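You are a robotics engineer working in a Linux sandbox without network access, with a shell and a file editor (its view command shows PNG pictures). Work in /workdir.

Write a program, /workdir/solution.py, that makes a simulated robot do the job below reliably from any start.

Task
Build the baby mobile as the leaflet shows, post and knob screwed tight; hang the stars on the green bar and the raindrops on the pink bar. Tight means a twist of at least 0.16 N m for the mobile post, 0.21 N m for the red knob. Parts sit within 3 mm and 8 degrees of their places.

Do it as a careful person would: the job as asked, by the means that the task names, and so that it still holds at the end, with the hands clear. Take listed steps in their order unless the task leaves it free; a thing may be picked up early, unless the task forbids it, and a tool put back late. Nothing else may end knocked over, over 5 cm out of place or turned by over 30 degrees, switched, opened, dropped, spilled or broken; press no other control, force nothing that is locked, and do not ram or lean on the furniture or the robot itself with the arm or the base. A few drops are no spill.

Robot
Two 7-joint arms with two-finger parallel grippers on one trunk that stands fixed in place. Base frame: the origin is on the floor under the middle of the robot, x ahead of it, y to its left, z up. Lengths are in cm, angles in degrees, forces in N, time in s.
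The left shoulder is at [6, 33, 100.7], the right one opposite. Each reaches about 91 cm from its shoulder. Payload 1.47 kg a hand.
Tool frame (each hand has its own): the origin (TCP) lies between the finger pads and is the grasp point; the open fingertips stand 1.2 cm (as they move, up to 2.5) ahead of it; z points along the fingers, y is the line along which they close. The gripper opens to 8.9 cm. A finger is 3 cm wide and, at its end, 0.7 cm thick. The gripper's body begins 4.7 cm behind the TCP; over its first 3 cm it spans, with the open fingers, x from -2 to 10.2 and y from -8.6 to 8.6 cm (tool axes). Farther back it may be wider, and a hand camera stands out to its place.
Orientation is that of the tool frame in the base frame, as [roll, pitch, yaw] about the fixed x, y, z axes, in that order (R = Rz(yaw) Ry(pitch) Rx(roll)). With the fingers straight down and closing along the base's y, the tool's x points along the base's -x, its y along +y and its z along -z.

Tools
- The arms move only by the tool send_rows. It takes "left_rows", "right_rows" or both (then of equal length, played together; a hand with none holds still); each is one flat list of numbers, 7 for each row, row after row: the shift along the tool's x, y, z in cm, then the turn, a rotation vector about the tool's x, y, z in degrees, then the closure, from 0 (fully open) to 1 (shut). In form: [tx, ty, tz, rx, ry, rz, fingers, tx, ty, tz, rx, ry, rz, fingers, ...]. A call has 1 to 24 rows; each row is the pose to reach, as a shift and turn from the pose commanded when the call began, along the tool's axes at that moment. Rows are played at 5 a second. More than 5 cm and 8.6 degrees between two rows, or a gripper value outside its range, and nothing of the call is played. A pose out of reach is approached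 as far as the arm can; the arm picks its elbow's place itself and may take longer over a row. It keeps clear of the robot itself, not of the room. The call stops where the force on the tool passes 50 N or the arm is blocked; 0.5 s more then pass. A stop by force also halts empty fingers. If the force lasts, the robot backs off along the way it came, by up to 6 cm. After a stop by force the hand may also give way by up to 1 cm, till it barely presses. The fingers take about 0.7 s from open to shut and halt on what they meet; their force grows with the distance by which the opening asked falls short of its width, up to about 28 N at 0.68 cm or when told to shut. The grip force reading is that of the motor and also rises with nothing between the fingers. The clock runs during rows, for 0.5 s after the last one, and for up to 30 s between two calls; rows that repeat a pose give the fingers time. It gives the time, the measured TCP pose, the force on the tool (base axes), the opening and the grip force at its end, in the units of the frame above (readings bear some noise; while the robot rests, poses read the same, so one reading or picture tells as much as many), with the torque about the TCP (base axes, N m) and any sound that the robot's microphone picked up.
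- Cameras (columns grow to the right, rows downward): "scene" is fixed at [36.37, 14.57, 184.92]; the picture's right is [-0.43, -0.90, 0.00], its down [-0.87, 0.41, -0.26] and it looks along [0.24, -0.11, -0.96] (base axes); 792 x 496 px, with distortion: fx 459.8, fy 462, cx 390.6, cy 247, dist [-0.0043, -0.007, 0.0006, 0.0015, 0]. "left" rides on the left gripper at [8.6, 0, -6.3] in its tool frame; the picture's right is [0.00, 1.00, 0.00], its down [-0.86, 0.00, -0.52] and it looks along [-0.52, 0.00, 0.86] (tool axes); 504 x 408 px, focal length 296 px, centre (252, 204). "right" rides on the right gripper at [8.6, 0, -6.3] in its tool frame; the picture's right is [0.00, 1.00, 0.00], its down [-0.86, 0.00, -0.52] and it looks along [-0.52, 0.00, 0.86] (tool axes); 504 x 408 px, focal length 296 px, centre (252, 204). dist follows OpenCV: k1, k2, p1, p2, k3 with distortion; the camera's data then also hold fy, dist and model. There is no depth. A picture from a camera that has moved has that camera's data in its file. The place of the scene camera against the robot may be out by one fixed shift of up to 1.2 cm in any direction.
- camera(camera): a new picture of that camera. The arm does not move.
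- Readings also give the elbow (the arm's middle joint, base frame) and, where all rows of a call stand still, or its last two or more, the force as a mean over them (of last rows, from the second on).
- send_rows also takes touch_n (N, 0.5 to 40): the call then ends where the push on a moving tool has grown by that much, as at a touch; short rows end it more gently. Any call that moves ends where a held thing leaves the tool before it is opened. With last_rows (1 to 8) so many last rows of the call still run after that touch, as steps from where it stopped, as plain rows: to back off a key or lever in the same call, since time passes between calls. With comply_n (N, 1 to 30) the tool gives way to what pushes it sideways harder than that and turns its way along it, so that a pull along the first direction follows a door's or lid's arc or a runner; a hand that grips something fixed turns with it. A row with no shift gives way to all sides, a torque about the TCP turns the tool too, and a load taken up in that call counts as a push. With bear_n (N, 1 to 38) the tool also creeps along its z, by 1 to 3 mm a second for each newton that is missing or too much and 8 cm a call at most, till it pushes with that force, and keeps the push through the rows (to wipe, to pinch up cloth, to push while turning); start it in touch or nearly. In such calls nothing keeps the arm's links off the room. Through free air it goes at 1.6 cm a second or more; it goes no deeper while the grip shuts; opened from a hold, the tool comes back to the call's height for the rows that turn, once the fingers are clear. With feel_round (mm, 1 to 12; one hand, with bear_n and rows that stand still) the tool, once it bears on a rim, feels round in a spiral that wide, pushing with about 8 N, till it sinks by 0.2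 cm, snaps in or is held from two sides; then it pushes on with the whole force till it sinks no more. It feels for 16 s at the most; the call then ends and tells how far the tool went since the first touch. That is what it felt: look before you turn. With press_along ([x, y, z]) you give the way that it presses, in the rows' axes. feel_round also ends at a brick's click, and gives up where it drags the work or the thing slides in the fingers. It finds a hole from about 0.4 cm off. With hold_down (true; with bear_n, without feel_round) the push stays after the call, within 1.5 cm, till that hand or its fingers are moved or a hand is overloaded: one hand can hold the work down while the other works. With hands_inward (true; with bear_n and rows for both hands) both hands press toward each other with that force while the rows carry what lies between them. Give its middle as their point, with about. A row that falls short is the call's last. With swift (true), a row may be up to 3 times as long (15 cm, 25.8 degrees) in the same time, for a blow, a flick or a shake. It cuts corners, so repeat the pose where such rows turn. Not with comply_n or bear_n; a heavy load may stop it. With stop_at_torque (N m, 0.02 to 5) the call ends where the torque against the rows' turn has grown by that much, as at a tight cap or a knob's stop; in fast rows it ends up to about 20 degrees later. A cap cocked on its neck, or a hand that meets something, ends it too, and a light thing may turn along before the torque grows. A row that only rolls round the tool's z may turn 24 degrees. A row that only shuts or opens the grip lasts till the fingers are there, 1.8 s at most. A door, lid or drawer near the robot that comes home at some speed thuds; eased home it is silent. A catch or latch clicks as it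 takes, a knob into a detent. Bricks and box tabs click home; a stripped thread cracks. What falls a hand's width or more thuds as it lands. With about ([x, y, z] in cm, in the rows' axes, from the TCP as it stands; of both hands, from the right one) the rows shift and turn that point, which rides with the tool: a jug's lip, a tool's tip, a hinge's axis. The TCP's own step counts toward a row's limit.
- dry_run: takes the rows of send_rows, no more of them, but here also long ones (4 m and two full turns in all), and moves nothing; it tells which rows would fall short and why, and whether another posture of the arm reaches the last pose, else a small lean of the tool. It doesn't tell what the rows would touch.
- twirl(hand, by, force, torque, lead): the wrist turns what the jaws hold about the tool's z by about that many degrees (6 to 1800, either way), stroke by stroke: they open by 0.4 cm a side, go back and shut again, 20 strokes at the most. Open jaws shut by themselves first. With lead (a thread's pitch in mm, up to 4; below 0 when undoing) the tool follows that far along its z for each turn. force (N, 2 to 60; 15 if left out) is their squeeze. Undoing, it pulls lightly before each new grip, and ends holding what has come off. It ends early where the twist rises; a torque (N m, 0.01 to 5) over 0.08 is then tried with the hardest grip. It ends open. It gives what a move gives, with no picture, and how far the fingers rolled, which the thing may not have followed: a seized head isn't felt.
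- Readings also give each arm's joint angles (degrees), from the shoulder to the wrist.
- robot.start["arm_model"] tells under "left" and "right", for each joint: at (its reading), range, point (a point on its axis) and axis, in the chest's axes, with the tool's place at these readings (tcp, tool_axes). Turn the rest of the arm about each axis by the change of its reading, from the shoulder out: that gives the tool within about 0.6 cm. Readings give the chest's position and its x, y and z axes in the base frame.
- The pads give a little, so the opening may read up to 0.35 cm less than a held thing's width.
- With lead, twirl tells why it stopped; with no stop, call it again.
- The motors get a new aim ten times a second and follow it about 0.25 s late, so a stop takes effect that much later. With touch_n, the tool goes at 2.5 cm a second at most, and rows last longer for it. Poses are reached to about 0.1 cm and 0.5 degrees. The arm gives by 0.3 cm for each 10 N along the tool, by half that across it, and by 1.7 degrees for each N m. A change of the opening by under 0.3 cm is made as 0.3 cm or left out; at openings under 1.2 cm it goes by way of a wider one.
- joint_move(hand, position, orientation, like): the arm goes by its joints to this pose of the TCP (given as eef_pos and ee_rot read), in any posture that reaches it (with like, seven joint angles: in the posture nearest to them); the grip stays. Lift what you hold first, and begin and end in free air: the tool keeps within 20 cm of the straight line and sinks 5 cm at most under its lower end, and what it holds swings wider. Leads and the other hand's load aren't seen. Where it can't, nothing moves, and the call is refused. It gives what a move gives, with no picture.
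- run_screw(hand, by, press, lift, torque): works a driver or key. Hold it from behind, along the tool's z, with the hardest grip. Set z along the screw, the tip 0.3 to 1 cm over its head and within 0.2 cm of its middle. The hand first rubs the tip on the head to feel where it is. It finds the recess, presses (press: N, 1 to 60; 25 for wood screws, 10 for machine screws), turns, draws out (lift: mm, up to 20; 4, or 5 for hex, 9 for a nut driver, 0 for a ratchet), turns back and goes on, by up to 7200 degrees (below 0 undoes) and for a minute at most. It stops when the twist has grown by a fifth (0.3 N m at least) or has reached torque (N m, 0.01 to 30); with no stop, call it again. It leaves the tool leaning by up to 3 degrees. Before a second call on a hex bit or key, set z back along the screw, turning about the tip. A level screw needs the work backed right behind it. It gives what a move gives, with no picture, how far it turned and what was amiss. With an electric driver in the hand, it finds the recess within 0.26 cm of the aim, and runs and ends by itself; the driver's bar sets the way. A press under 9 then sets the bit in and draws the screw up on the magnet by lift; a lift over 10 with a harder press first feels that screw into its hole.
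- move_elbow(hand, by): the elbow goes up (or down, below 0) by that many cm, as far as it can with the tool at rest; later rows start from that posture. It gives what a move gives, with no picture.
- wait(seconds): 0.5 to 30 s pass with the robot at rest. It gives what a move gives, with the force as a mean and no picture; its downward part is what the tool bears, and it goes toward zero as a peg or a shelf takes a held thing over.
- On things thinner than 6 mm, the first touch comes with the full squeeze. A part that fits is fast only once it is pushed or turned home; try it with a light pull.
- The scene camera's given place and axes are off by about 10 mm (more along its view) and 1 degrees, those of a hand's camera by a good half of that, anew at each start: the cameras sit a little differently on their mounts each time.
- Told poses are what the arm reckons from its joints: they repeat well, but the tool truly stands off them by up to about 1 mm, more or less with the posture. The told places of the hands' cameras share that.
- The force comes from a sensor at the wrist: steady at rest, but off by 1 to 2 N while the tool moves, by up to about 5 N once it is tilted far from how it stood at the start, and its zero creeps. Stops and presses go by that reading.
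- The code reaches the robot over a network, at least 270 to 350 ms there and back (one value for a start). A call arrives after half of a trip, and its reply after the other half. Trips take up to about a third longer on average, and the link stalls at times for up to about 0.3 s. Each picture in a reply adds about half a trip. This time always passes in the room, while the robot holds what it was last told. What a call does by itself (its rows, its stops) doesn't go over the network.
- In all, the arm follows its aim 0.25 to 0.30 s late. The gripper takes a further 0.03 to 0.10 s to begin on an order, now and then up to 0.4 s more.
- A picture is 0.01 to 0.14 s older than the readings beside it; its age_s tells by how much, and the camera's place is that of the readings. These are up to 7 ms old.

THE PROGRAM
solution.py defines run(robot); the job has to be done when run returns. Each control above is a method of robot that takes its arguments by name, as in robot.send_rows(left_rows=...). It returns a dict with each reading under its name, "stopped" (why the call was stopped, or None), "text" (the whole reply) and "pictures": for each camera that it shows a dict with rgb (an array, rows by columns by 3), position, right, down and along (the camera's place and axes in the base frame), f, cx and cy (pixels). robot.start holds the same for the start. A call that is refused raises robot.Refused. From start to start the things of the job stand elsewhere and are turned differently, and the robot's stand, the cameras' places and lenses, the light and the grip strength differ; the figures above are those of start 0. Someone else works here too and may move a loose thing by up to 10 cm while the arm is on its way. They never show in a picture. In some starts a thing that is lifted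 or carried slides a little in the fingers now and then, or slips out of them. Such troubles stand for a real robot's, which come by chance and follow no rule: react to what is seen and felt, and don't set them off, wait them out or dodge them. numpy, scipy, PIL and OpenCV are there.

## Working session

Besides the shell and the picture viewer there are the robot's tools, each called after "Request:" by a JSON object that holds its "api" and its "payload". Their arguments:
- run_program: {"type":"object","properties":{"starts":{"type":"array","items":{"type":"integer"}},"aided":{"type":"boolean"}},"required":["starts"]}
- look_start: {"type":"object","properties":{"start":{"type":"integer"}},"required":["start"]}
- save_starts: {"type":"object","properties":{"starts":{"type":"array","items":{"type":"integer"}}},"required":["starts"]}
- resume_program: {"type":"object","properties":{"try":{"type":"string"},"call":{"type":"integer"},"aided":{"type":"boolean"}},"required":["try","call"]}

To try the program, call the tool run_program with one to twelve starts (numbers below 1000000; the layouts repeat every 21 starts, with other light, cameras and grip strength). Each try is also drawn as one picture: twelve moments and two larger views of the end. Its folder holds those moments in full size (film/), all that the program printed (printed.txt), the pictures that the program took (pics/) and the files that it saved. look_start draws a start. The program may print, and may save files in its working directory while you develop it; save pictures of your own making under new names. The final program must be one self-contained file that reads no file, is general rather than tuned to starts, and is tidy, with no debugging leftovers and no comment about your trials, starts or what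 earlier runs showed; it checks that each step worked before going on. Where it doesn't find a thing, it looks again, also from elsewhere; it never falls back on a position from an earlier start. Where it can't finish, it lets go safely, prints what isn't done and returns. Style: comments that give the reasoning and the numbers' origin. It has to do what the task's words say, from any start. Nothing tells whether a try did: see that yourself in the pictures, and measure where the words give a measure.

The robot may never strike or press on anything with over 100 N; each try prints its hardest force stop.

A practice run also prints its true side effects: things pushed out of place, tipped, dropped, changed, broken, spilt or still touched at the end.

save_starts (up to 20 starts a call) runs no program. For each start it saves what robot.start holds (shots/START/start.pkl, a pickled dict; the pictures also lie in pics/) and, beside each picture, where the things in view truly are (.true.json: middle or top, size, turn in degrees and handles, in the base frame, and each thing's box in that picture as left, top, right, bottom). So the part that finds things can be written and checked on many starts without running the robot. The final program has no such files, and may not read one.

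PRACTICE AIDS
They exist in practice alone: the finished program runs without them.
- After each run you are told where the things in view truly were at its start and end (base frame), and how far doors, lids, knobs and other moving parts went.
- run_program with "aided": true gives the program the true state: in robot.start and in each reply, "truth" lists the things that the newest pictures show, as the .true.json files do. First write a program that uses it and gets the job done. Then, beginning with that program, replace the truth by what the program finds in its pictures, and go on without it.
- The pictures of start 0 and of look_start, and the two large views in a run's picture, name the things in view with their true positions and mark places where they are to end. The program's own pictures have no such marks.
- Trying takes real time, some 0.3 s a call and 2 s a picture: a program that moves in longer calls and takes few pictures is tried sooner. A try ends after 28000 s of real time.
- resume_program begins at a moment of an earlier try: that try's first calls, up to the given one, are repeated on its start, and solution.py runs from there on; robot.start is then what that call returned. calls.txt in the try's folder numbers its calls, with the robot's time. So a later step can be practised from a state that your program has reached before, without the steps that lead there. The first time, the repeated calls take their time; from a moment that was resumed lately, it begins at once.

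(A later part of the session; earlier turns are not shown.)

```bash
cd /workdir; cat m/6_job.py; cat w/dev.py w/dbg.py w/lay.py; cat w/summary.txt | head -120
```

```text
# ---------------------------------------------------------------- building the mobile

# Each part's height over its seat when its hole first meets the stud below it.
MEETS = {POST: 1.3, DRUM: 5.8, GREEN: 2.8, PINK: 2.0, KNOB: 1.2}
PITCH = 0.125  # of both threads, as for M8


class Job(Handling):
    """The leaflet's steps. Each can be begun again from whatever a failed attempt has left."""

    def builder(self):
        """The arm that stacks and screws: the one on the side where those parts lie."""
        parts = [b.middle for b in self.others(self.leaflet) if b.shape not in (STAR, RAINDROP)]
        return self.nearest_arm(np.mean(parts, 0))

    def add_to_mobile(self, part, seat, colour=None):
        self.mobile.shape = self.mobile.shape.plus(part.shape, seat, colour)
        self.bodies.remove(part)

    def place_foot(self):
        """Slides the foot by its stud to where the builder can work upright over the mobile."""
        foot, shoulder = self.mobile, self.builder.chain.shoulder
        for _ in range(8):
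            if not foot.sure:
                self.find(foot)
            here = place(foot.pose)
            if level_distance(here, shoulder) < NEAR + 2:
                return
            sites = grid(100, 1) + TABLE * Z
            sites = sites[(level_distance(sites, shoulder) < NEAR) & (self.off_table(sites) < -5.5)]
            lanes, parts = np.linspace(here + 0 * sites, sites, 15)[..., :2], self.others(foot)
            gaps = np.array([cKDTree(carry(b.pose, b.shape.skin)[:, :2]).query(lanes)[0] for b in parts]) - 7.55
            # A part that lies close by the foot now is no hindrance if the foot leaves it behind.
            blocks = gaps.min(1) < np.minimum(0.8, gaps[:, 0] - 0.1)
            best = (level_distance(sites, here) / 5 + 4 * blocks.sum(0)
                    + (ramp(gaps[:, -1], 6, 0) * ~blocks).sum(0)).argmin()
            lane = shift(np.linspace(0 * here, sites[best] - here, 5)) @ foot.pose
            if blocks[:, best].any():
                blocker = parts[blocks[:, best].argmax()]
                if not blocker.sure:
                    self.find(blocker)
                self.move_aside(blocker, Errand([self.builder], [], False), [foot.at(pose) for pose in lane])
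            else:
                self.slide_foot(lane)
        raise Trouble('the foot stays out of reach')

    def slide_foot(self, lane):
        foot, room, options = self.mobile, Room(self.others(self.mobile)), []
        for arm in self.arms:
            holds = holds_of(FOOT)
            for pose in lane[::2]:
                holds = usable(arm, room, pose, 0 * Z, holds)
            options.append((arm, holds))
        if not cheapest(options):
            raise Trouble('no hand reaches the stud of the foot')
        arm, holds = cheapest(options)
        self.take(arm, foot, holds)
        way = (place(lane[-1]) - place(arm.pose @ foot.pose)) * (X + Y)
        if norm(way - place(lane[-1]) + place(lane[0])) < 1:  # else it was moved, and the lane is void
            arm.feel(shift(way) @ arm.pose, 0.5, 8)
        self.sight(foot, [self.release(arm)])

    def sight_mobile(self, views):
        """Measures the mobile; it is sought round its place if it is not there."""
        mobile, hiding = self.mobile, self.hiding(self.mobile)
        result, = fit([mobile], [STANDING], views, hiding)
        if result.support < CLOSE:
            self.believe(mobile, self.sought(mobile, views[-1:], hiding, mobile.middle))
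            raise Trouble('the mobile is not where it was')
        # A lean of the fit comes from the camera's error; the top, which is nearest, is what counts.
        top = mobile.shape.corners[:, 2].max() * Z
        mobile.pose = frame(Z, result.body.pose[:3, 0], carry(result.body.pose, top[None])[0] - top)

    def bring(self, arm, goal):
        """Takes the held part to its way in, and measures both it and the mobile from there.

        The part hides its own place, so the hand looks from a little to each side.
        """
        self.mobile.pose[2, 3] = TABLE
        entry = self.mobile.pose[:3, :3] @ goal.entry
        station = shift(entry) @ self.mobile.pose @ goal.seat @ inverse(arm.held.pose)
        side = unit(np.cross(entry, place(station @ arm.camera.told) - place(station @ arm.held.pose)))
        room, views = Room(self.others()), []
        for sign in (1, -1):
            peeks = shift(np.outer((3.5, 2, 0), sign * side)) @ station
            free = (arm.strain(peeks) < 6) & (arm.clearance(room, peeks, arm.chain.solve(peeks)[0]) > 1)
            self.go(arm, peeks[free.argmax() if free.any() else -1])
            views.append(arm.look())
        if not self.check_grip(arm, views[-1]):
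            raise Trouble(f'the {arm.held.name} sits oddly in the fingers')
        self.sight_mobile(views)

    def over_seat(self, part, seat, height, offset=(0, 0, 0)):
        """The tool pose that holds the part at that height over its seat, off by (x, y, twist)."""
        x, y, twist = offset
        return shift((x, y, height)) @ self.mobile.pose @ seat @ turn(twist * Z) @ inverse(part.pose)

    def height_over(self, part, seat):
        pose = part.holder.pose @ part.pose if part.holder else part.pose
        return pose[2, 3] - (self.mobile.pose @ seat)[2, 3]

    def lower(self, arm, part, seat):
        """Lowers the part over the post to its seat.

        The mobile tips at about 2 N sideways, so a part that catches is not rubbed about: it is
        lifted a little and tried again beside the spot that got it deepest so far.
        """
        level, best, misses = MEETS[part.shape], np.zeros(3), 0
        arm.line(self.over_seat(part, seat, level + 1), 1.5)
        while misses < 25:
            # A sunflower's seeds cover a disc evenly, from the middle outward.
            spread = 0.09 if level > MEETS[part.shape] - 0.5 else 0.035
            offset = best + spread * misses ** 0.5 * toward(137.5 * misses)
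            offset[2] += (part is self.pink) * 0.6 * (0, 1, -1)[misses % 3]
            arm.settle(self.over_seat(part, seat, level + 0.3, offset))
            if not arm.feel(self.over_seat(part, seat, level - 0.4, offset), 0.07, 2.5):
                arm.feel(self.over_seat(part, seat, -0.4, offset), 0.12, 2.5)
            height = self.height_over(part, seat)
            if height < 0.3:
                return
            if height < level - 0.3:
                level, best, misses = height, offset, 0
            else:
                misses += 1
        raise Trouble(f'the {part.name} catches on the post')

    def on_seat(self, part, seat, views):
        """Whether the views show the part on its seat; its height there is what can be told best."""
        mobile = self.mobile
        whole = Body('mobile', mobile.shape.plus(part.shape, seat), mobile.pose)
        whole = fit([whole], [STANDING], views, self.others(mobile, part))[0].body
        result, = fit([part.at(whole.pose @ seat)], [(0.03, 0.03, 1, 3, 3, 3)], views,
                      self.others(mobile, part) + [mobile.at(whole.pose)])
        error = inverse(whole.pose @ seat) @ result.body.pose
        return result.support > CLOSE and abs(error[2, 3]) < 0.3 and angle_between(error[:3, 2], Z) < 4

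    def stack(self, part):
        """Puts the drum or a bar over the post."""
        self.locate_both(part)
        seat, entry = PLACES[part.shape][0], (MEETS[part.shape] + 1.5) * Z
        spins = turns(Z, (0, 180) if part is self.pink else range(0, 360, 30))
        goals = [Goal(seat @ spin, entry, self.crowding(spin) if part is self.green else 0) for spin in spins]
        arm, goal = self.fetch(part, Errand([self.builder], goals, False))
        self.bring(arm, goal)
        self.lower(arm, part, goal.seat)
        view = self.release(arm)
        if not self.on_seat(part, goal.seat, [view]):
            part.sure = False
            raise Trouble(f'the {part.name} is not on its seat')
        if part is self.green:  # from now on the green bar gives the mobile its heading
            self.mobile.pose = self.mobile.pose @ inverse(seat) @ goal.seat
        self.add_to_mobile(part, seat)

    def locate_both(self, part):
        for body in (self.mobile, part):
            if not body.sure and not body.holder:
                self.find(body)

    def crowding(self, spin):
        """A price for pegs that would stand out over the parts that are stacked next."""
        pegs = carry(self.mobile.pose @ spin, 13.8 * np.array([X, Y, -X, -Y]))
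        return sum(3 * ramp(level_distance(pegs, body.middle).min(), 12, 4)
                   for body in (self.pink, self.knob) if body.pose is not None)

    def start_thread(self, part):
        """Sets the post or the knob on its stud and turns it till the thread has taken it."""
        self.locate_both(part)
        seat, meets = PLACES[part.shape][0], MEETS[part.shape]
        goals = [Goal(seat @ spin, (meets + 1.5) * Z, 0) for spin in SPINS[::3]]
        arm, goal = self.fetch(part, Errand([self.builder], goals, True))
        # The part is round, so the wrist may begin far back and have a long stroke before it.
        roll = -arm.outward * arm.chain.solve(self.over_seat(part, goal.seat, 0)[None])[0][0, 6]
        goal = goal._replace(seat=goal.seat @ turn((roll + 100) * Z))
        self.bring(arm, goal)
        arm.settle(self.over_seat(part, goal.seat, meets + 0.5))
        arm.feel(self.over_seat(part, goal.seat, 0.2), 0.1)
        stroke = [swing(arm.pose, place(self.mobile.pose), -angle * Z) for angle in range(8, 161, 8)]
        arm.send(stroke, bear_n=5, press_along=(-arm.pose[2, :3]).tolist())
        if not 0 < self.height_over(part, seat) < meets - 0.35:
            raise Trouble(f'the thread did not take the {part.name}')
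        arm.unload()
        arm.let_go(2.5)

    def hover(self, body, over, width):
        """Opens the builder's fingers over a screw, and measures its axis from two opposite sides."""
        arm = self.builder
        arm.fingers(width + SPARE)
        self.go(arm, arm.upright(place(body.pose) + (over + 3.5) * Z, 40))
        views = [arm.look()]
        arm.roll_to(arm.pose @ turn(-180 * Z), -180)
        return views + [arm.look()]

    def tighten(self, part, torque):
        """Runs a screw down in long strokes, and then turns it slowly up to the torque."""
        arm, seat = self.builder, PLACES[part.shape][0]
        holds = on_axis(holds_of(part.shape)).dearer(0)
        over, width = holds.poses[0, 2, 3], holds.widths[0]
        views = self.hover(part, over, width)
        result, = fit([part], [(1, 1, 0.3, 0.3, 0.3, 1)], views, self.hiding(part))
        if not self.believe(part, result):
            raise Trouble(f'the {part.name} is not where it was')
        axis = carry(part.pose, over * Z[None])[0] * (X + Y)
        height, push, rolled = max(self.height_over(part, seat), 0), 0, 0
        for _ in range(16):
            start = arm.upright(axis + (TABLE + seat[2, 3] + over + height) * Z, -140)
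            arm.roll_to(start, -rolled) if rolled else arm.approach(start)
            idle = arm.force[2]
            if not arm.grip(width):
                raise Trouble(f'the fingers did not get the {part.name}')
            if push:  # only friction holds the foot, and that takes a firm push
                angles = np.r_[np.zeros(4), np.arange(3, 61, 3)]
                stopped = arm.send(start @ turns(Z, angles), bear_n=push, stop_at_torque=torque)
            else:
                stopped = arm.send(start @ turns(Z, range(20, 281, 20)), bear_n=5, stop_at_torque=0.09)
            rolled = 140 - arm.outward * arm.joints[6]
            rolled += wrap(heading(start[:3, 0]) - heading(arm.pose[:3, 0]) - rolled)
            height = max(height - PITCH * rolled / 360, 0)
            tight = push and stopped and abs(arm.torque[2]) > 0.7 * torque
            # The arm has given 0.03 cm for each newton, and would lurch if let go under that load.
            arm.send([arm.pose @ shift(-0.03 * (arm.force[2] - idle) * Z)])
            arm.fingers(width + SPARE)
            if tight:
                break
            push = (push + 5 if push else 18) if stopped or 0 < push < 28 else 0
        else:
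            raise Trouble(f'the {part.name} does not get tight')
        arm.let_go(BACK)
        self.mobile.pose[:2, 3] = axis[:2]
        self.sight_mobile([arm.look()]) if part is self.knob and False else None
        self.add_to_mobile(part, seat)
import pickle,glob,time,sys,os,json
exec(''.join(open(f).read() for f in sorted(glob.glob('/workdir/m/[0-8]*.py'))))
np.set_printoptions(precision=2,suppress=True,linewidth=170)
exec(open('/workdir/w/dbg.py').read())
def fingers_of(gap): return [Body('f',s,shift((0,d*gap/2,fingertip(gap))),True) for s,d in zip(FINGERS,(-1,1))]
def survey(st,side):
    d=f'/workdir/runs/014_start{st}/'
    TB=[b for b in truth_bodies(pickle.load(open(d+'scene.pkl','rb'))['truth'])]
    D=[pickle.load(open(d+f'{side}{k}.pkl','rb')) for k in range(8)]
    cam=Camera(D[0]['pic'],D[0]['tool'])
    return TB,cam,[View(x['pic'],cam,x['tool'],fingers_of(x['gap'])) for x in D]
def truth_bodies(T):
    out=[]
    for t in T:
        n=t['name']; c=np.array(t['centre'],float); yaw=t['yaw']
        if 'foot' in n: b=Body('foot',FOOT,shift([c[0],c[1],t['foot_top_z'][0]]))
        elif 'post' in n: b=Body('post',POST,shift(c)@turn(Z*yaw)@turn(Y*(93.5 if t['tilt']==94 else t['tilt']))@shift(-11.4*Z))
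        elif 'drum' in n: b=Body('drum',DRUM,shift(c))
        elif 'knob' in n: b=Body('knob',KNOB,shift(c))
        elif 'green' in n: b=Body('green',GREEN,shift(c)@turn(Z*yaw))
        elif 'pink' in n: b=Body('pink',PINK,shift(c)@turn(Z*yaw))
        elif 'star' in n: b=Body('star',STAR,shift(c)@turn(Z*(yaw+90))@shift(X*2.4))
        elif 'rain' in n: b=Body('drop',RAINDROP,shift(c)@turn(Z*(yaw+90))@shift(X*2.97))
        elif 'leaf' in n: b=Body('leaflet',LEAFLET,shift([c[0],c[1],TABLE])@turn(Z*yaw)@shift(-Y*9.65))
        out.append(b)
    return out
def draw(view,bodies,others=(),s=2,search=True,crop=False):
    im=cv2.resize(np.clip(view.rgb*128,0,255).astype(np.uint8)[:,:,::-1],None,fx=s,fy=s,interpolation=cv2.INTER_CUBIC).copy()
    allp=[]
    for b in bodies:
        o=Outline(view,b,[x for x in (*bodies,*others) if x is not b])
        if not len(o.edges): continue
        l,px,n=o.projected(); l,n,off,m=o.search(0.15); sc=view.matrix[0,0]/l[:,2]; allp.append(px)
        ag=m*ramp(np.abs(off)-0.04*sc,2,1)
        for p,a in zip(px,ag): cv2.circle(im,tuple(int(round(v*8)) for v in (p+.5)*s-.5),8,(255,255,0) if a>.5 else (255,0,255),-1,shift=3)
    if crop and allp:
        P=np.vstack(allp)*s; a=np.maximum(P.min(0)-25,0).astype(int); b=(P.max(0)+25).astype(int); im=im[a[1]:b[1],a[0]:b[0]]
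    return im
def sheet(ims,cols,name):
    h=max(i.shape[0] for i in ims); w=max(i.shape[1] for i in ims)
    ims=[cv2.copyMakeBorder(i,0,h-i.shape[0],0,w-i.shape[1],0) for i in ims]
    while len(ims)%cols: ims.append(np.zeros_like(ims[0]))
    cv2.imwrite(name,np.vstack([np.hstack(ims[i:i+cols]) for i in range(0,len(ims),cols)]),[1,90])
exec(open('/workdir/w/dev.py').read())
import json
COL=dict(wood=(90,160,220),white=(255,255,255),shade=(255,255,255),green=(60,180,60),pink=(200,150,255),red=(30,30,220),yellow=(0,220,255),blue=(230,140,50),paper=(190,200,200),steel=(80,80,80),hole=(0,0,0),mask=(150,160,160))
def top(B,title='',s=3.4):
    im=np.full((int(85*s),int(125*s),3),110,np.uint8)
    px=lambda P:np.int32(np.c_[(65-P[:,1])*s,(115-P[:,0])*s])
    for y in(33,-33):
        for r in(64.5,72): cv2.circle(im,tuple(px(np.array([[6,y]]))[0].tolist()),int(r*s),(60,60,60),1)
    for b in B:
        for p in b.shape.pieces: cv2.fillConvexPoly(im,cv2.convexHull(px(carry(b.pose,p.corners))),COL[p.colour])
    cv2.putText(im,title,(5,20),0,.7,(0,0,0),2); return im
def layout(st): return truth_bodies(json.load(open(f'/workdir/shots/{st}/pics/000_scene.true.json'))['things'])
if __name__=='__main__' and 'lay' in sys.argv[0]:
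    sheet([top(layout(s),str(s)) for s in range(21)],4,'w/a.jpg')
0 [42.51, 25.48, 101.16] [36.8, -13.38, 108.59] [180.0, 0.0, -180.0] [-0.0, 0.0, 100.7] [ 36.37  14.57 184.92] 459.8 296.3
     mobile foot [58.6, 2.3, 75.9] [15.0, 15.0, 3.8] 176.0 0 [74.0, 77.7]
     mobile drum [71.7, 17.8, 75.5] [5.6, 5.6, 3.0] -98.0 0 [74.0, 77.0]
     green cross bar [54.0, 29.3, 74.8] [27.6, 2.4, 1.6] -88.0 0 [74.0, 75.6]
     pink cross bar [60.5, 26.8, 74.8] [27.6, 2.4, 1.6] 86.0 0 [74.0, 75.6]
     wooden star [58.9, -13.0, 74.8] [5.9, 1.6, 8.4] -85.0 90 [74.0, 75.6]
     wooden star [76.2, -25.4, 74.8] [5.9, 1.6, 8.4] -123.0 90 [74.0, 75.6]
     wooden raindrop [59.2, -24.9, 74.8] [4.6, 1.6, 9.5] -118.0 90 [74.0, 75.6]
     wooden raindrop [79.2, -13.8, 74.8] [4.6, 1.6, 9.5] -83.0 90 [74.0, 75.6]
     mobile post [69.1, 28.0, 76.1] [4.4, 4.4, 22.8] 175.0 90 [73.9, 78.4]
     red knob [73.4, 2.8, 75.4] [3.2, 3.2, 2.8] 120.0 0 [74.0, 76.8]
1 [57.68, 27.3, 99.87] [43.07, -16.8, 101.4] [-180.0, 0.1, -179.9] [0.01, 0.0, 100.7] [ 40.62 -11.85 179.19] 472.1 296.3
     mobile foot [59.3, 4.0, 75.9] [15.0, 15.0, 3.8] 12.0 0 [74.0, 77.7]
     mobile drum [71.2, 40.8, 75.5] [5.6, 5.6, 3.0] -175.0 0 [74.0, 77.0]
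     green cross bar [52.3, 29.5, 74.8] [27.6, 2.4, 1.6] 79.0 0 [74.0, 75.6]
     pink cross bar [59.9, 33.7, 74.8] [27.6, 2.4, 1.6] 90.0 0 [74.0, 75.6]
     wooden star [56.5, -15.1, 74.8] [5.9, 1.6, 8.4] -95.0 90 [74.0, 75.6]
     wooden star [70.6, -22.1, 74.8] [5.9, 1.6, 8.4] -86.0 90 [74.0, 75.6]
     wooden raindrop [59.2, -27.3, 74.8] [4.6, 1.6, 9.5] -70.0 90 [74.0, 75.6]
     wooden raindrop [69.0, -12.5, 74.8] [4.6, 1.6, 9.5] -91.0 90 [74.0, 75.6]
     mobile post [78.3, 28.0, 75.6] [4.4, 4.4, 22.8] 163.0 94 [72.7, 78.5]
     red knob [72.2, 17.9, 75.4] [3.2, 3.2, 2.8] -134.0 0 [74.0, 76.8]
2 [56.93, 22.46, 98.7] [39.53, -24.08, 106.99] [180.0, 0.0, 180.0] [0.0, 0.02, 100.71] [ 20.29  62.4  198.6 ] 653.0 296.3
     mobile foot [67.9, -6.7, 75.9] [15.0, 15.0, 3.8] -178.0 0 [74.0, 77.7]
     mobile drum [85.4, 18.3, 75.5] [5.6, 5.6, 3.0] -22.0 0 [74.0, 77.0]
     green cross bar [64.1, 29.7, 74.8] [27.6, 2.4, 1.6] 94.0 0 [74.0, 75.6]
     pink cross bar [70.2, 21.0, 74.8] [27.6, 2.4, 1.6] -90.0 0 [74.0, 75.6]
     wooden star [68.1, -22.3, 74.8] [5.9, 1.6, 8.4] -84.0 90 [74.0, 75.6]
     wooden star [81.6, -32.7, 74.8] [5.9, 1.6, 8.4] -98.0 90 [74.0, 75.6]
     wooden raindrop [68.1, -32.7, 74.8] [4.6, 1.6, 9.5] -95.0 90 [74.0, 75.6]
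     wooden raindrop [80.6, -22.5, 74.8] [4.6, 1.6, 9.5] -81.0 90 [74.0, 75.6]
     mobile post [60.9, 7.8, 75.2] [4.4, 4.4, 22.8] 138.0 90 [72.7, 77.8]
     red knob [74.9, 31.2, 75.4] [3.2, 3.2, 2.8] 174.0 0 [74.0, 76.8]
3 [44.09, 14.16, 100.67] [52.04, -32.46, 104.05] [-180.0, -0.1, -179.8] [-0.01, -0.02, 100.72] [ 30.61  11.51 183.74] 509.5 296.3
     mobile foot [62.2, -7.1, 75.9] [15.0, 15.0, 3.8] -156.0 0 [74.0, 77.7]
     mobile drum [85.5, 25.6, 75.5] [5.6, 5.6, 3.0] 71.0 0 [74.0, 77.0]
     green cross bar [53.8, 23.6, 74.8] [27.6, 2.4, 1.6] 78.0 0 [74.0, 75.6]
     pink cross bar [73.7, 33.9, 74.8] [27.6, 2.4, 1.6] -95.0 0 [74.0, 75.6]
     wooden star [58.8, -22.9, 74.8] [5.9, 1.6, 8.4] -70.0 90 [74.0, 75.6]
     wooden star [70.3, -30.0, 74.8] [5.9, 1.6, 8.4] -90.0 90 [74.0, 75.6]
     wooden raindrop [70.7, -38.9, 74.8] [4.6, 1.6, 9.5] -75.0 90 [74.0, 75.6]
     wooden raindrop [71.8, -21.7, 74.8] [4.6, 1.6, 9.5] -87.0 90 [74.0, 75.6]
     mobile post [87.1, -0.1, 75.6] [4.4, 4.4, 22.8] 26.0 94 [72.7, 78.5]
     red knob [69.4, 7.5, 75.4] [3.2, 3.2, 2.8] 142.0 0 [74.0, 76.8]
     leaflet [88.7, -41.4, 87.3] [42.0, 19.3, 26.5] -91.0 0 [74.0, 100.5]
4 [43.37, 16.12, 100.69] [32.84, -62.7, 103.16] [180.0, -0.1, -180.0] [0.0, 0.01, 100.68] [ 46.1  -29.47 191.03] 665.9 296.3
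     mobile foot [63.3, -7.3, 75.9] [15.0, 15.0, 3.8] 106.0 0 [74.0, 77.7]
     mobile drum [80.1, 20.3, 75.5] [5.6, 5.6, 3.0] -78.0 0 [74.0, 77.0]
     green cross bar [59.3, 19.0, 74.8] [27.6, 2.4, 1.6] -89.0 0 [74.0, 75.6]
     pink cross bar [65.2, 21.0, 74.8] [27.6, 2.4, 1.6] -90.0 0 [74.0, 75.6]
     wooden star [62.3, -23.3, 74.8] [5.9, 1.6, 8.4] -89.0 90 [74.0, 75.6]
     wooden star [80.3, -36.8, 74.8] [5.9, 1.6, 8.4] -77.0 90 [74.0, 75.6]
     wooden raindrop [67.1, -34.6, 74.8] [4.6, 1.6, 9.5] -115.0 90 [74.0, 75.6]
     wooden raindrop [75.9, -21.6, 74.8] [4.6, 1.6, 9.5] -106.0 90 [74.0, 75.6]
     mobile post [71.7, 15.6, 75.6] [4.4, 4.4, 22.8] -102.0 94 [72.7, 78.5]
     red knob [79.2, 0.3, 75.4] [3.2, 3.2, 2.8] 50.0 0 [74.0, 76.8]
5 [33.62, 62.02, 105.43] [42.31, -18.77, 101.64] [-180.0, 0.0, 180.0] [0.0, -0.01, 100.68] [ 24.1   28.9  183.85] 495.1 296.3
     mobile foot [60.7, 3.0, 75.9] [15.0, 15.0, 3.8] 74.0 0 [74.0, 77.7]
     mobile drum [71.7, 32.6, 75.5] [5.6, 5.6, 3.0] 161.0 0 [74.0, 77.0]
     green cross bar [52.6, 33.3, 74.8] [27.6, 2.4, 1.6] -97.0 0 [74.0, 75.6]
     pink cross bar [61.0, 34.5, 74.8] [27.6, 2.4, 1.6] 92.0 0 [74.0, 75.6]
     wooden star [57.2, -13.1, 74.8] [5.9, 1.6, 8.4] -53.0 90 [74.0, 75.6]
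     wooden star [72.9, -24.7, 74.8] [5.9, 1.6, 8.4] -109.0 90 [74.0, 75.6]
     wooden raindrop [58.8, -25.7, 74.8] [4.6, 1.6, 9.5] -63.0 90 [74.0, 75.6]
     wooden raindrop [70.0, -12.2, 74.8] [4.6, 1.6, 9.5] -97.0 90 [74.0, 75.6]
     mobile post [89.7, 19.5, 75.6] [4.4, 4.4, 22.8] -74.0 94 [72.7, 78.5]
     red knob [74.4, 22.5, 75.4] [3.2, 3.2, 2.8] -139.0 0 [74.0, 76.8]
6 [44.32, 13.32, 103.86] [58.89, -27.88, 100.29] [-180.0, -0.1, 180.0] [-0.0, -0.01, 100.7] [ 32.5   15.91 180.31] 444.5 296.3
     mobile foot [69.2, -2.8, 75.9] [15.0, 15.0, 3.8] -11.0 0 [74.0, 77.7]
     mobile drum [77.5, 31.0, 75.5] [5.6, 5.6, 3.0] -174.0 0 [74.0, 77.0]
     green cross bar [57.5, 37.3, 74.8] [27.6, 2.4, 1.6] 49.0 0 [74.0, 75.6]
     pink cross bar [87.5, 12.8, 74.8] [27.6, 2.4, 1.6] -78.0 0 [74.0, 75.6]
     wooden star [56.7, -17.2, 74.8] [5.9, 1.6, 8.4] -74.0 90 [74.0, 75.6]
     wooden star [76.2, -25.4, 74.8] [5.9, 1.6, 8.4] -86.0 90 [74.0, 75.6]
     wooden raindrop [63.5, -34.1, 74.8] [4.6, 1.6, 9.5] -87.0 90 [74.0, 75.6]
     wooden raindrop [73.5, -16.3, 74.8] [4.6, 1.6, 9.5] -89.0 90 [74.0, 75.6]
     mobile post [67.8, 17.8, 75.6] [4.4, 4.4, 22.8] 153.0 94 [72.7, 78.5]
     red knob [54.7, 0.1, 75.4] [3.2, 3.2, 2.8] -149.0 0 [74.0, 76.8]
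     leaflet [99.9, -28.6, 87.3] [42.0, 19.3, 26.5] -108.0 0 [74.0, 100.5]
7 [43.76, 15.08, 100.65] [40.42, -22.52, 107.69] [-180.0, 0.0, -180.0] [-0.01, 0.01, 100.71] [ 31.01 -19.37 190.6 ] 610.1 296.3
     mobile foot [70.6, -4.0, 75.9] [15.0, 15.0, 3.8] 3.0 0 [74.0, 77.7]
     mobile drum [75.5, 23.2, 75.5] [5.6, 5.6, 3.0] 100.0 0 [74.0, 77.0]
     green cross bar [51.4, 25.6, 74.8] [27.6, 2.4, 1.6] -86.0 0 [74.0, 75.6]
     pink cross bar [59.0, 33.6, 74.8] [27.6, 2.4, 1.6] 101.0 0 [74.0, 75.6]
     wooden star [57.0, -23.5, 74.8] [5.9, 1.6, 8.4] -117.0 90 [74.0, 75.6]
     wooden star [72.1, -30.8, 74.8] [5.9, 1.6, 8.4] -84.0 90 [74.0, 75.6]
     wooden raindrop [54.9, -36.4, 74.8] [4.6, 1.6, 9.5] -97.0 90 [74.0, 75.6]
     wooden raindrop [71.8, -19.9, 74.8] [4.6, 1.6, 9.5] -88.0 90 [74.0, 75.6]
     mobile post [56.0, -1.0, 75.6] [4.4, 4.4, 22.8] -69.0 94 [72.7, 78.5]
     red knob [68.1, 19.7, 75.4] [3.2, 3.2, 2.8] -138.0 0 [74.0, 76.8]
8 [45.46, 8.52, 98.7] [41.72, -32.07, 102.8] [-180.0, 0.0, 179.9] [-0.01, -0.01, 100.69] [ 40.5  -21.8  182.15] 599.5 296.3
     mobile foot [60.7, -15.6, 75.9] [15.0, 15.0, 3.8] -160.0 0 [74.0, 77.7]
     mobile drum [64.7, 1.3, 75.5] [5.6, 5.6, 3.0] -19.0 0 [74.0, 77.0]
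     green cross bar [54.2, 10.4, 74.8] [27.6, 2.4, 1.6] -101.0 0 [74.0, 75.6]
     pink cross bar [79.9, 10.4, 74.8] [27.6, 2.4, 1.6] 95.0 0 [74.0, 75.6]
     wooden star [57.6, -34.0, 74.8] [5.9, 1.6, 8.4] -72.0 90 [74.0, 75.6]
     wooden star [74.8, -47.0, 74.8] [5.9, 1.6, 8.4] -85.0 90 [74.0, 75.6]
     wooden raindrop [56.1, -43.6, 74.8] [4.6, 1.6, 9.5] -76.0 90 [74.0, 75.6]
     wooden raindrop [78.5, -35.0, 74.8] [4.6, 1.6, 9.5] -105.0 90 [74.0, 75.6]
     mobile post [87.4, -16.3, 75.6] [4.4, 4.4, 22.8] -163.0 94 [72.7, 78.5]
     red knob [62.0, 9.7, 75.4] [3.2, 3.2, 2.8] 134.0 0 [74.0, 76.8]
9 [41.02, 21.53, 107.61] [44.81, -11.46, 104.19] [-180.0, 0.0, -179.9] [-0.01, -0.0, 100.71] [ 33.63  25.43 185.24] 479.6 296.3
     mobile foot [62.3, 3.4, 75.9] [15.0, 15.0, 3.8] 175.0 0 [74.0, 77.7]
     mobile drum [77.3, 31.8, 75.5] [5.6, 5.6, 3.0] -176.0 0 [74.0, 77.0]
     green cross bar [55.1, 37.7, 74.8] [27.6, 2.4, 1.6] 93.0 0 [74.0, 75.6]
     pink cross bar [60.2, 31.0, 74.8] [27.6, 2.4, 1.6] -90.0 0 [74.0, 75.6]
     wooden star [58.5, -11.5, 74.8] [5.9, 1.6, 8.4] -67.0 90 [74.0, 75.6]
     wooden star [76.2, -23.3, 74.8] [5.9, 1.6, 8.4] -127.0 90 [74.0, 75.6]
     wooden raindrop [60.8, -22.8, 74.8] [4.6, 1.6, 9.5] -74.0 90 [74.0, 75.6]
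     wooden raindrop [77.9, -9.1, 74.8] [4.6, 1.6, 9.5] -83.0 90 [74.0, 75.6]
     mobile post [73.6, 21.3, 75.6] [4.4, 4.4, 22.8] 0.0 94 [72.7, 78.5]
     red knob [84.1, -0.2, 75.4] [3.2, 3.2, 2.8] 27.0 0 [74.0, 76.8]
10 [39.17, 51.37, 109.27] [46.18, 2.87, 100.68] [180.0, 0.0, 180.0] [0.0, -0.0, 100.69] [ 44.89  24.68 183.54] 562.5 296.3
     mobile foot [56.0, 33.2, 75.9] [15.0, 15.0, 3.8] -139.0 0 [74.0, 77.7]
     mobile drum [49.1, 50.2, 75.5] [5.6, 5.6, 3.0] 175.0 0 [74.0, 77.0]
     green cross bar [32.3, 43.7, 74.8] [27.6, 2.4, 1.6] -44.0 0 [74.0, 75.6]
     pink cross bar [31.0, 52.5, 74.8] [27.6, 2.4, 1.6] -44.0 0 [74.0, 75.6]
     wooden star [59.7, 18.1, 74.8] [5.9, 1.6, 8.4] -49.0 90 [74.0, 75.6]
     wooden star [82.2, 18.2, 74.8] [5.9, 1.6, 8.4] -19.0 90 [74.0, 75.6]
     wooden raindrop [70.2, 8.2, 74.8] [4.6, 1.6, 9.5] -48.0 90 [74.0, 75.6]
```

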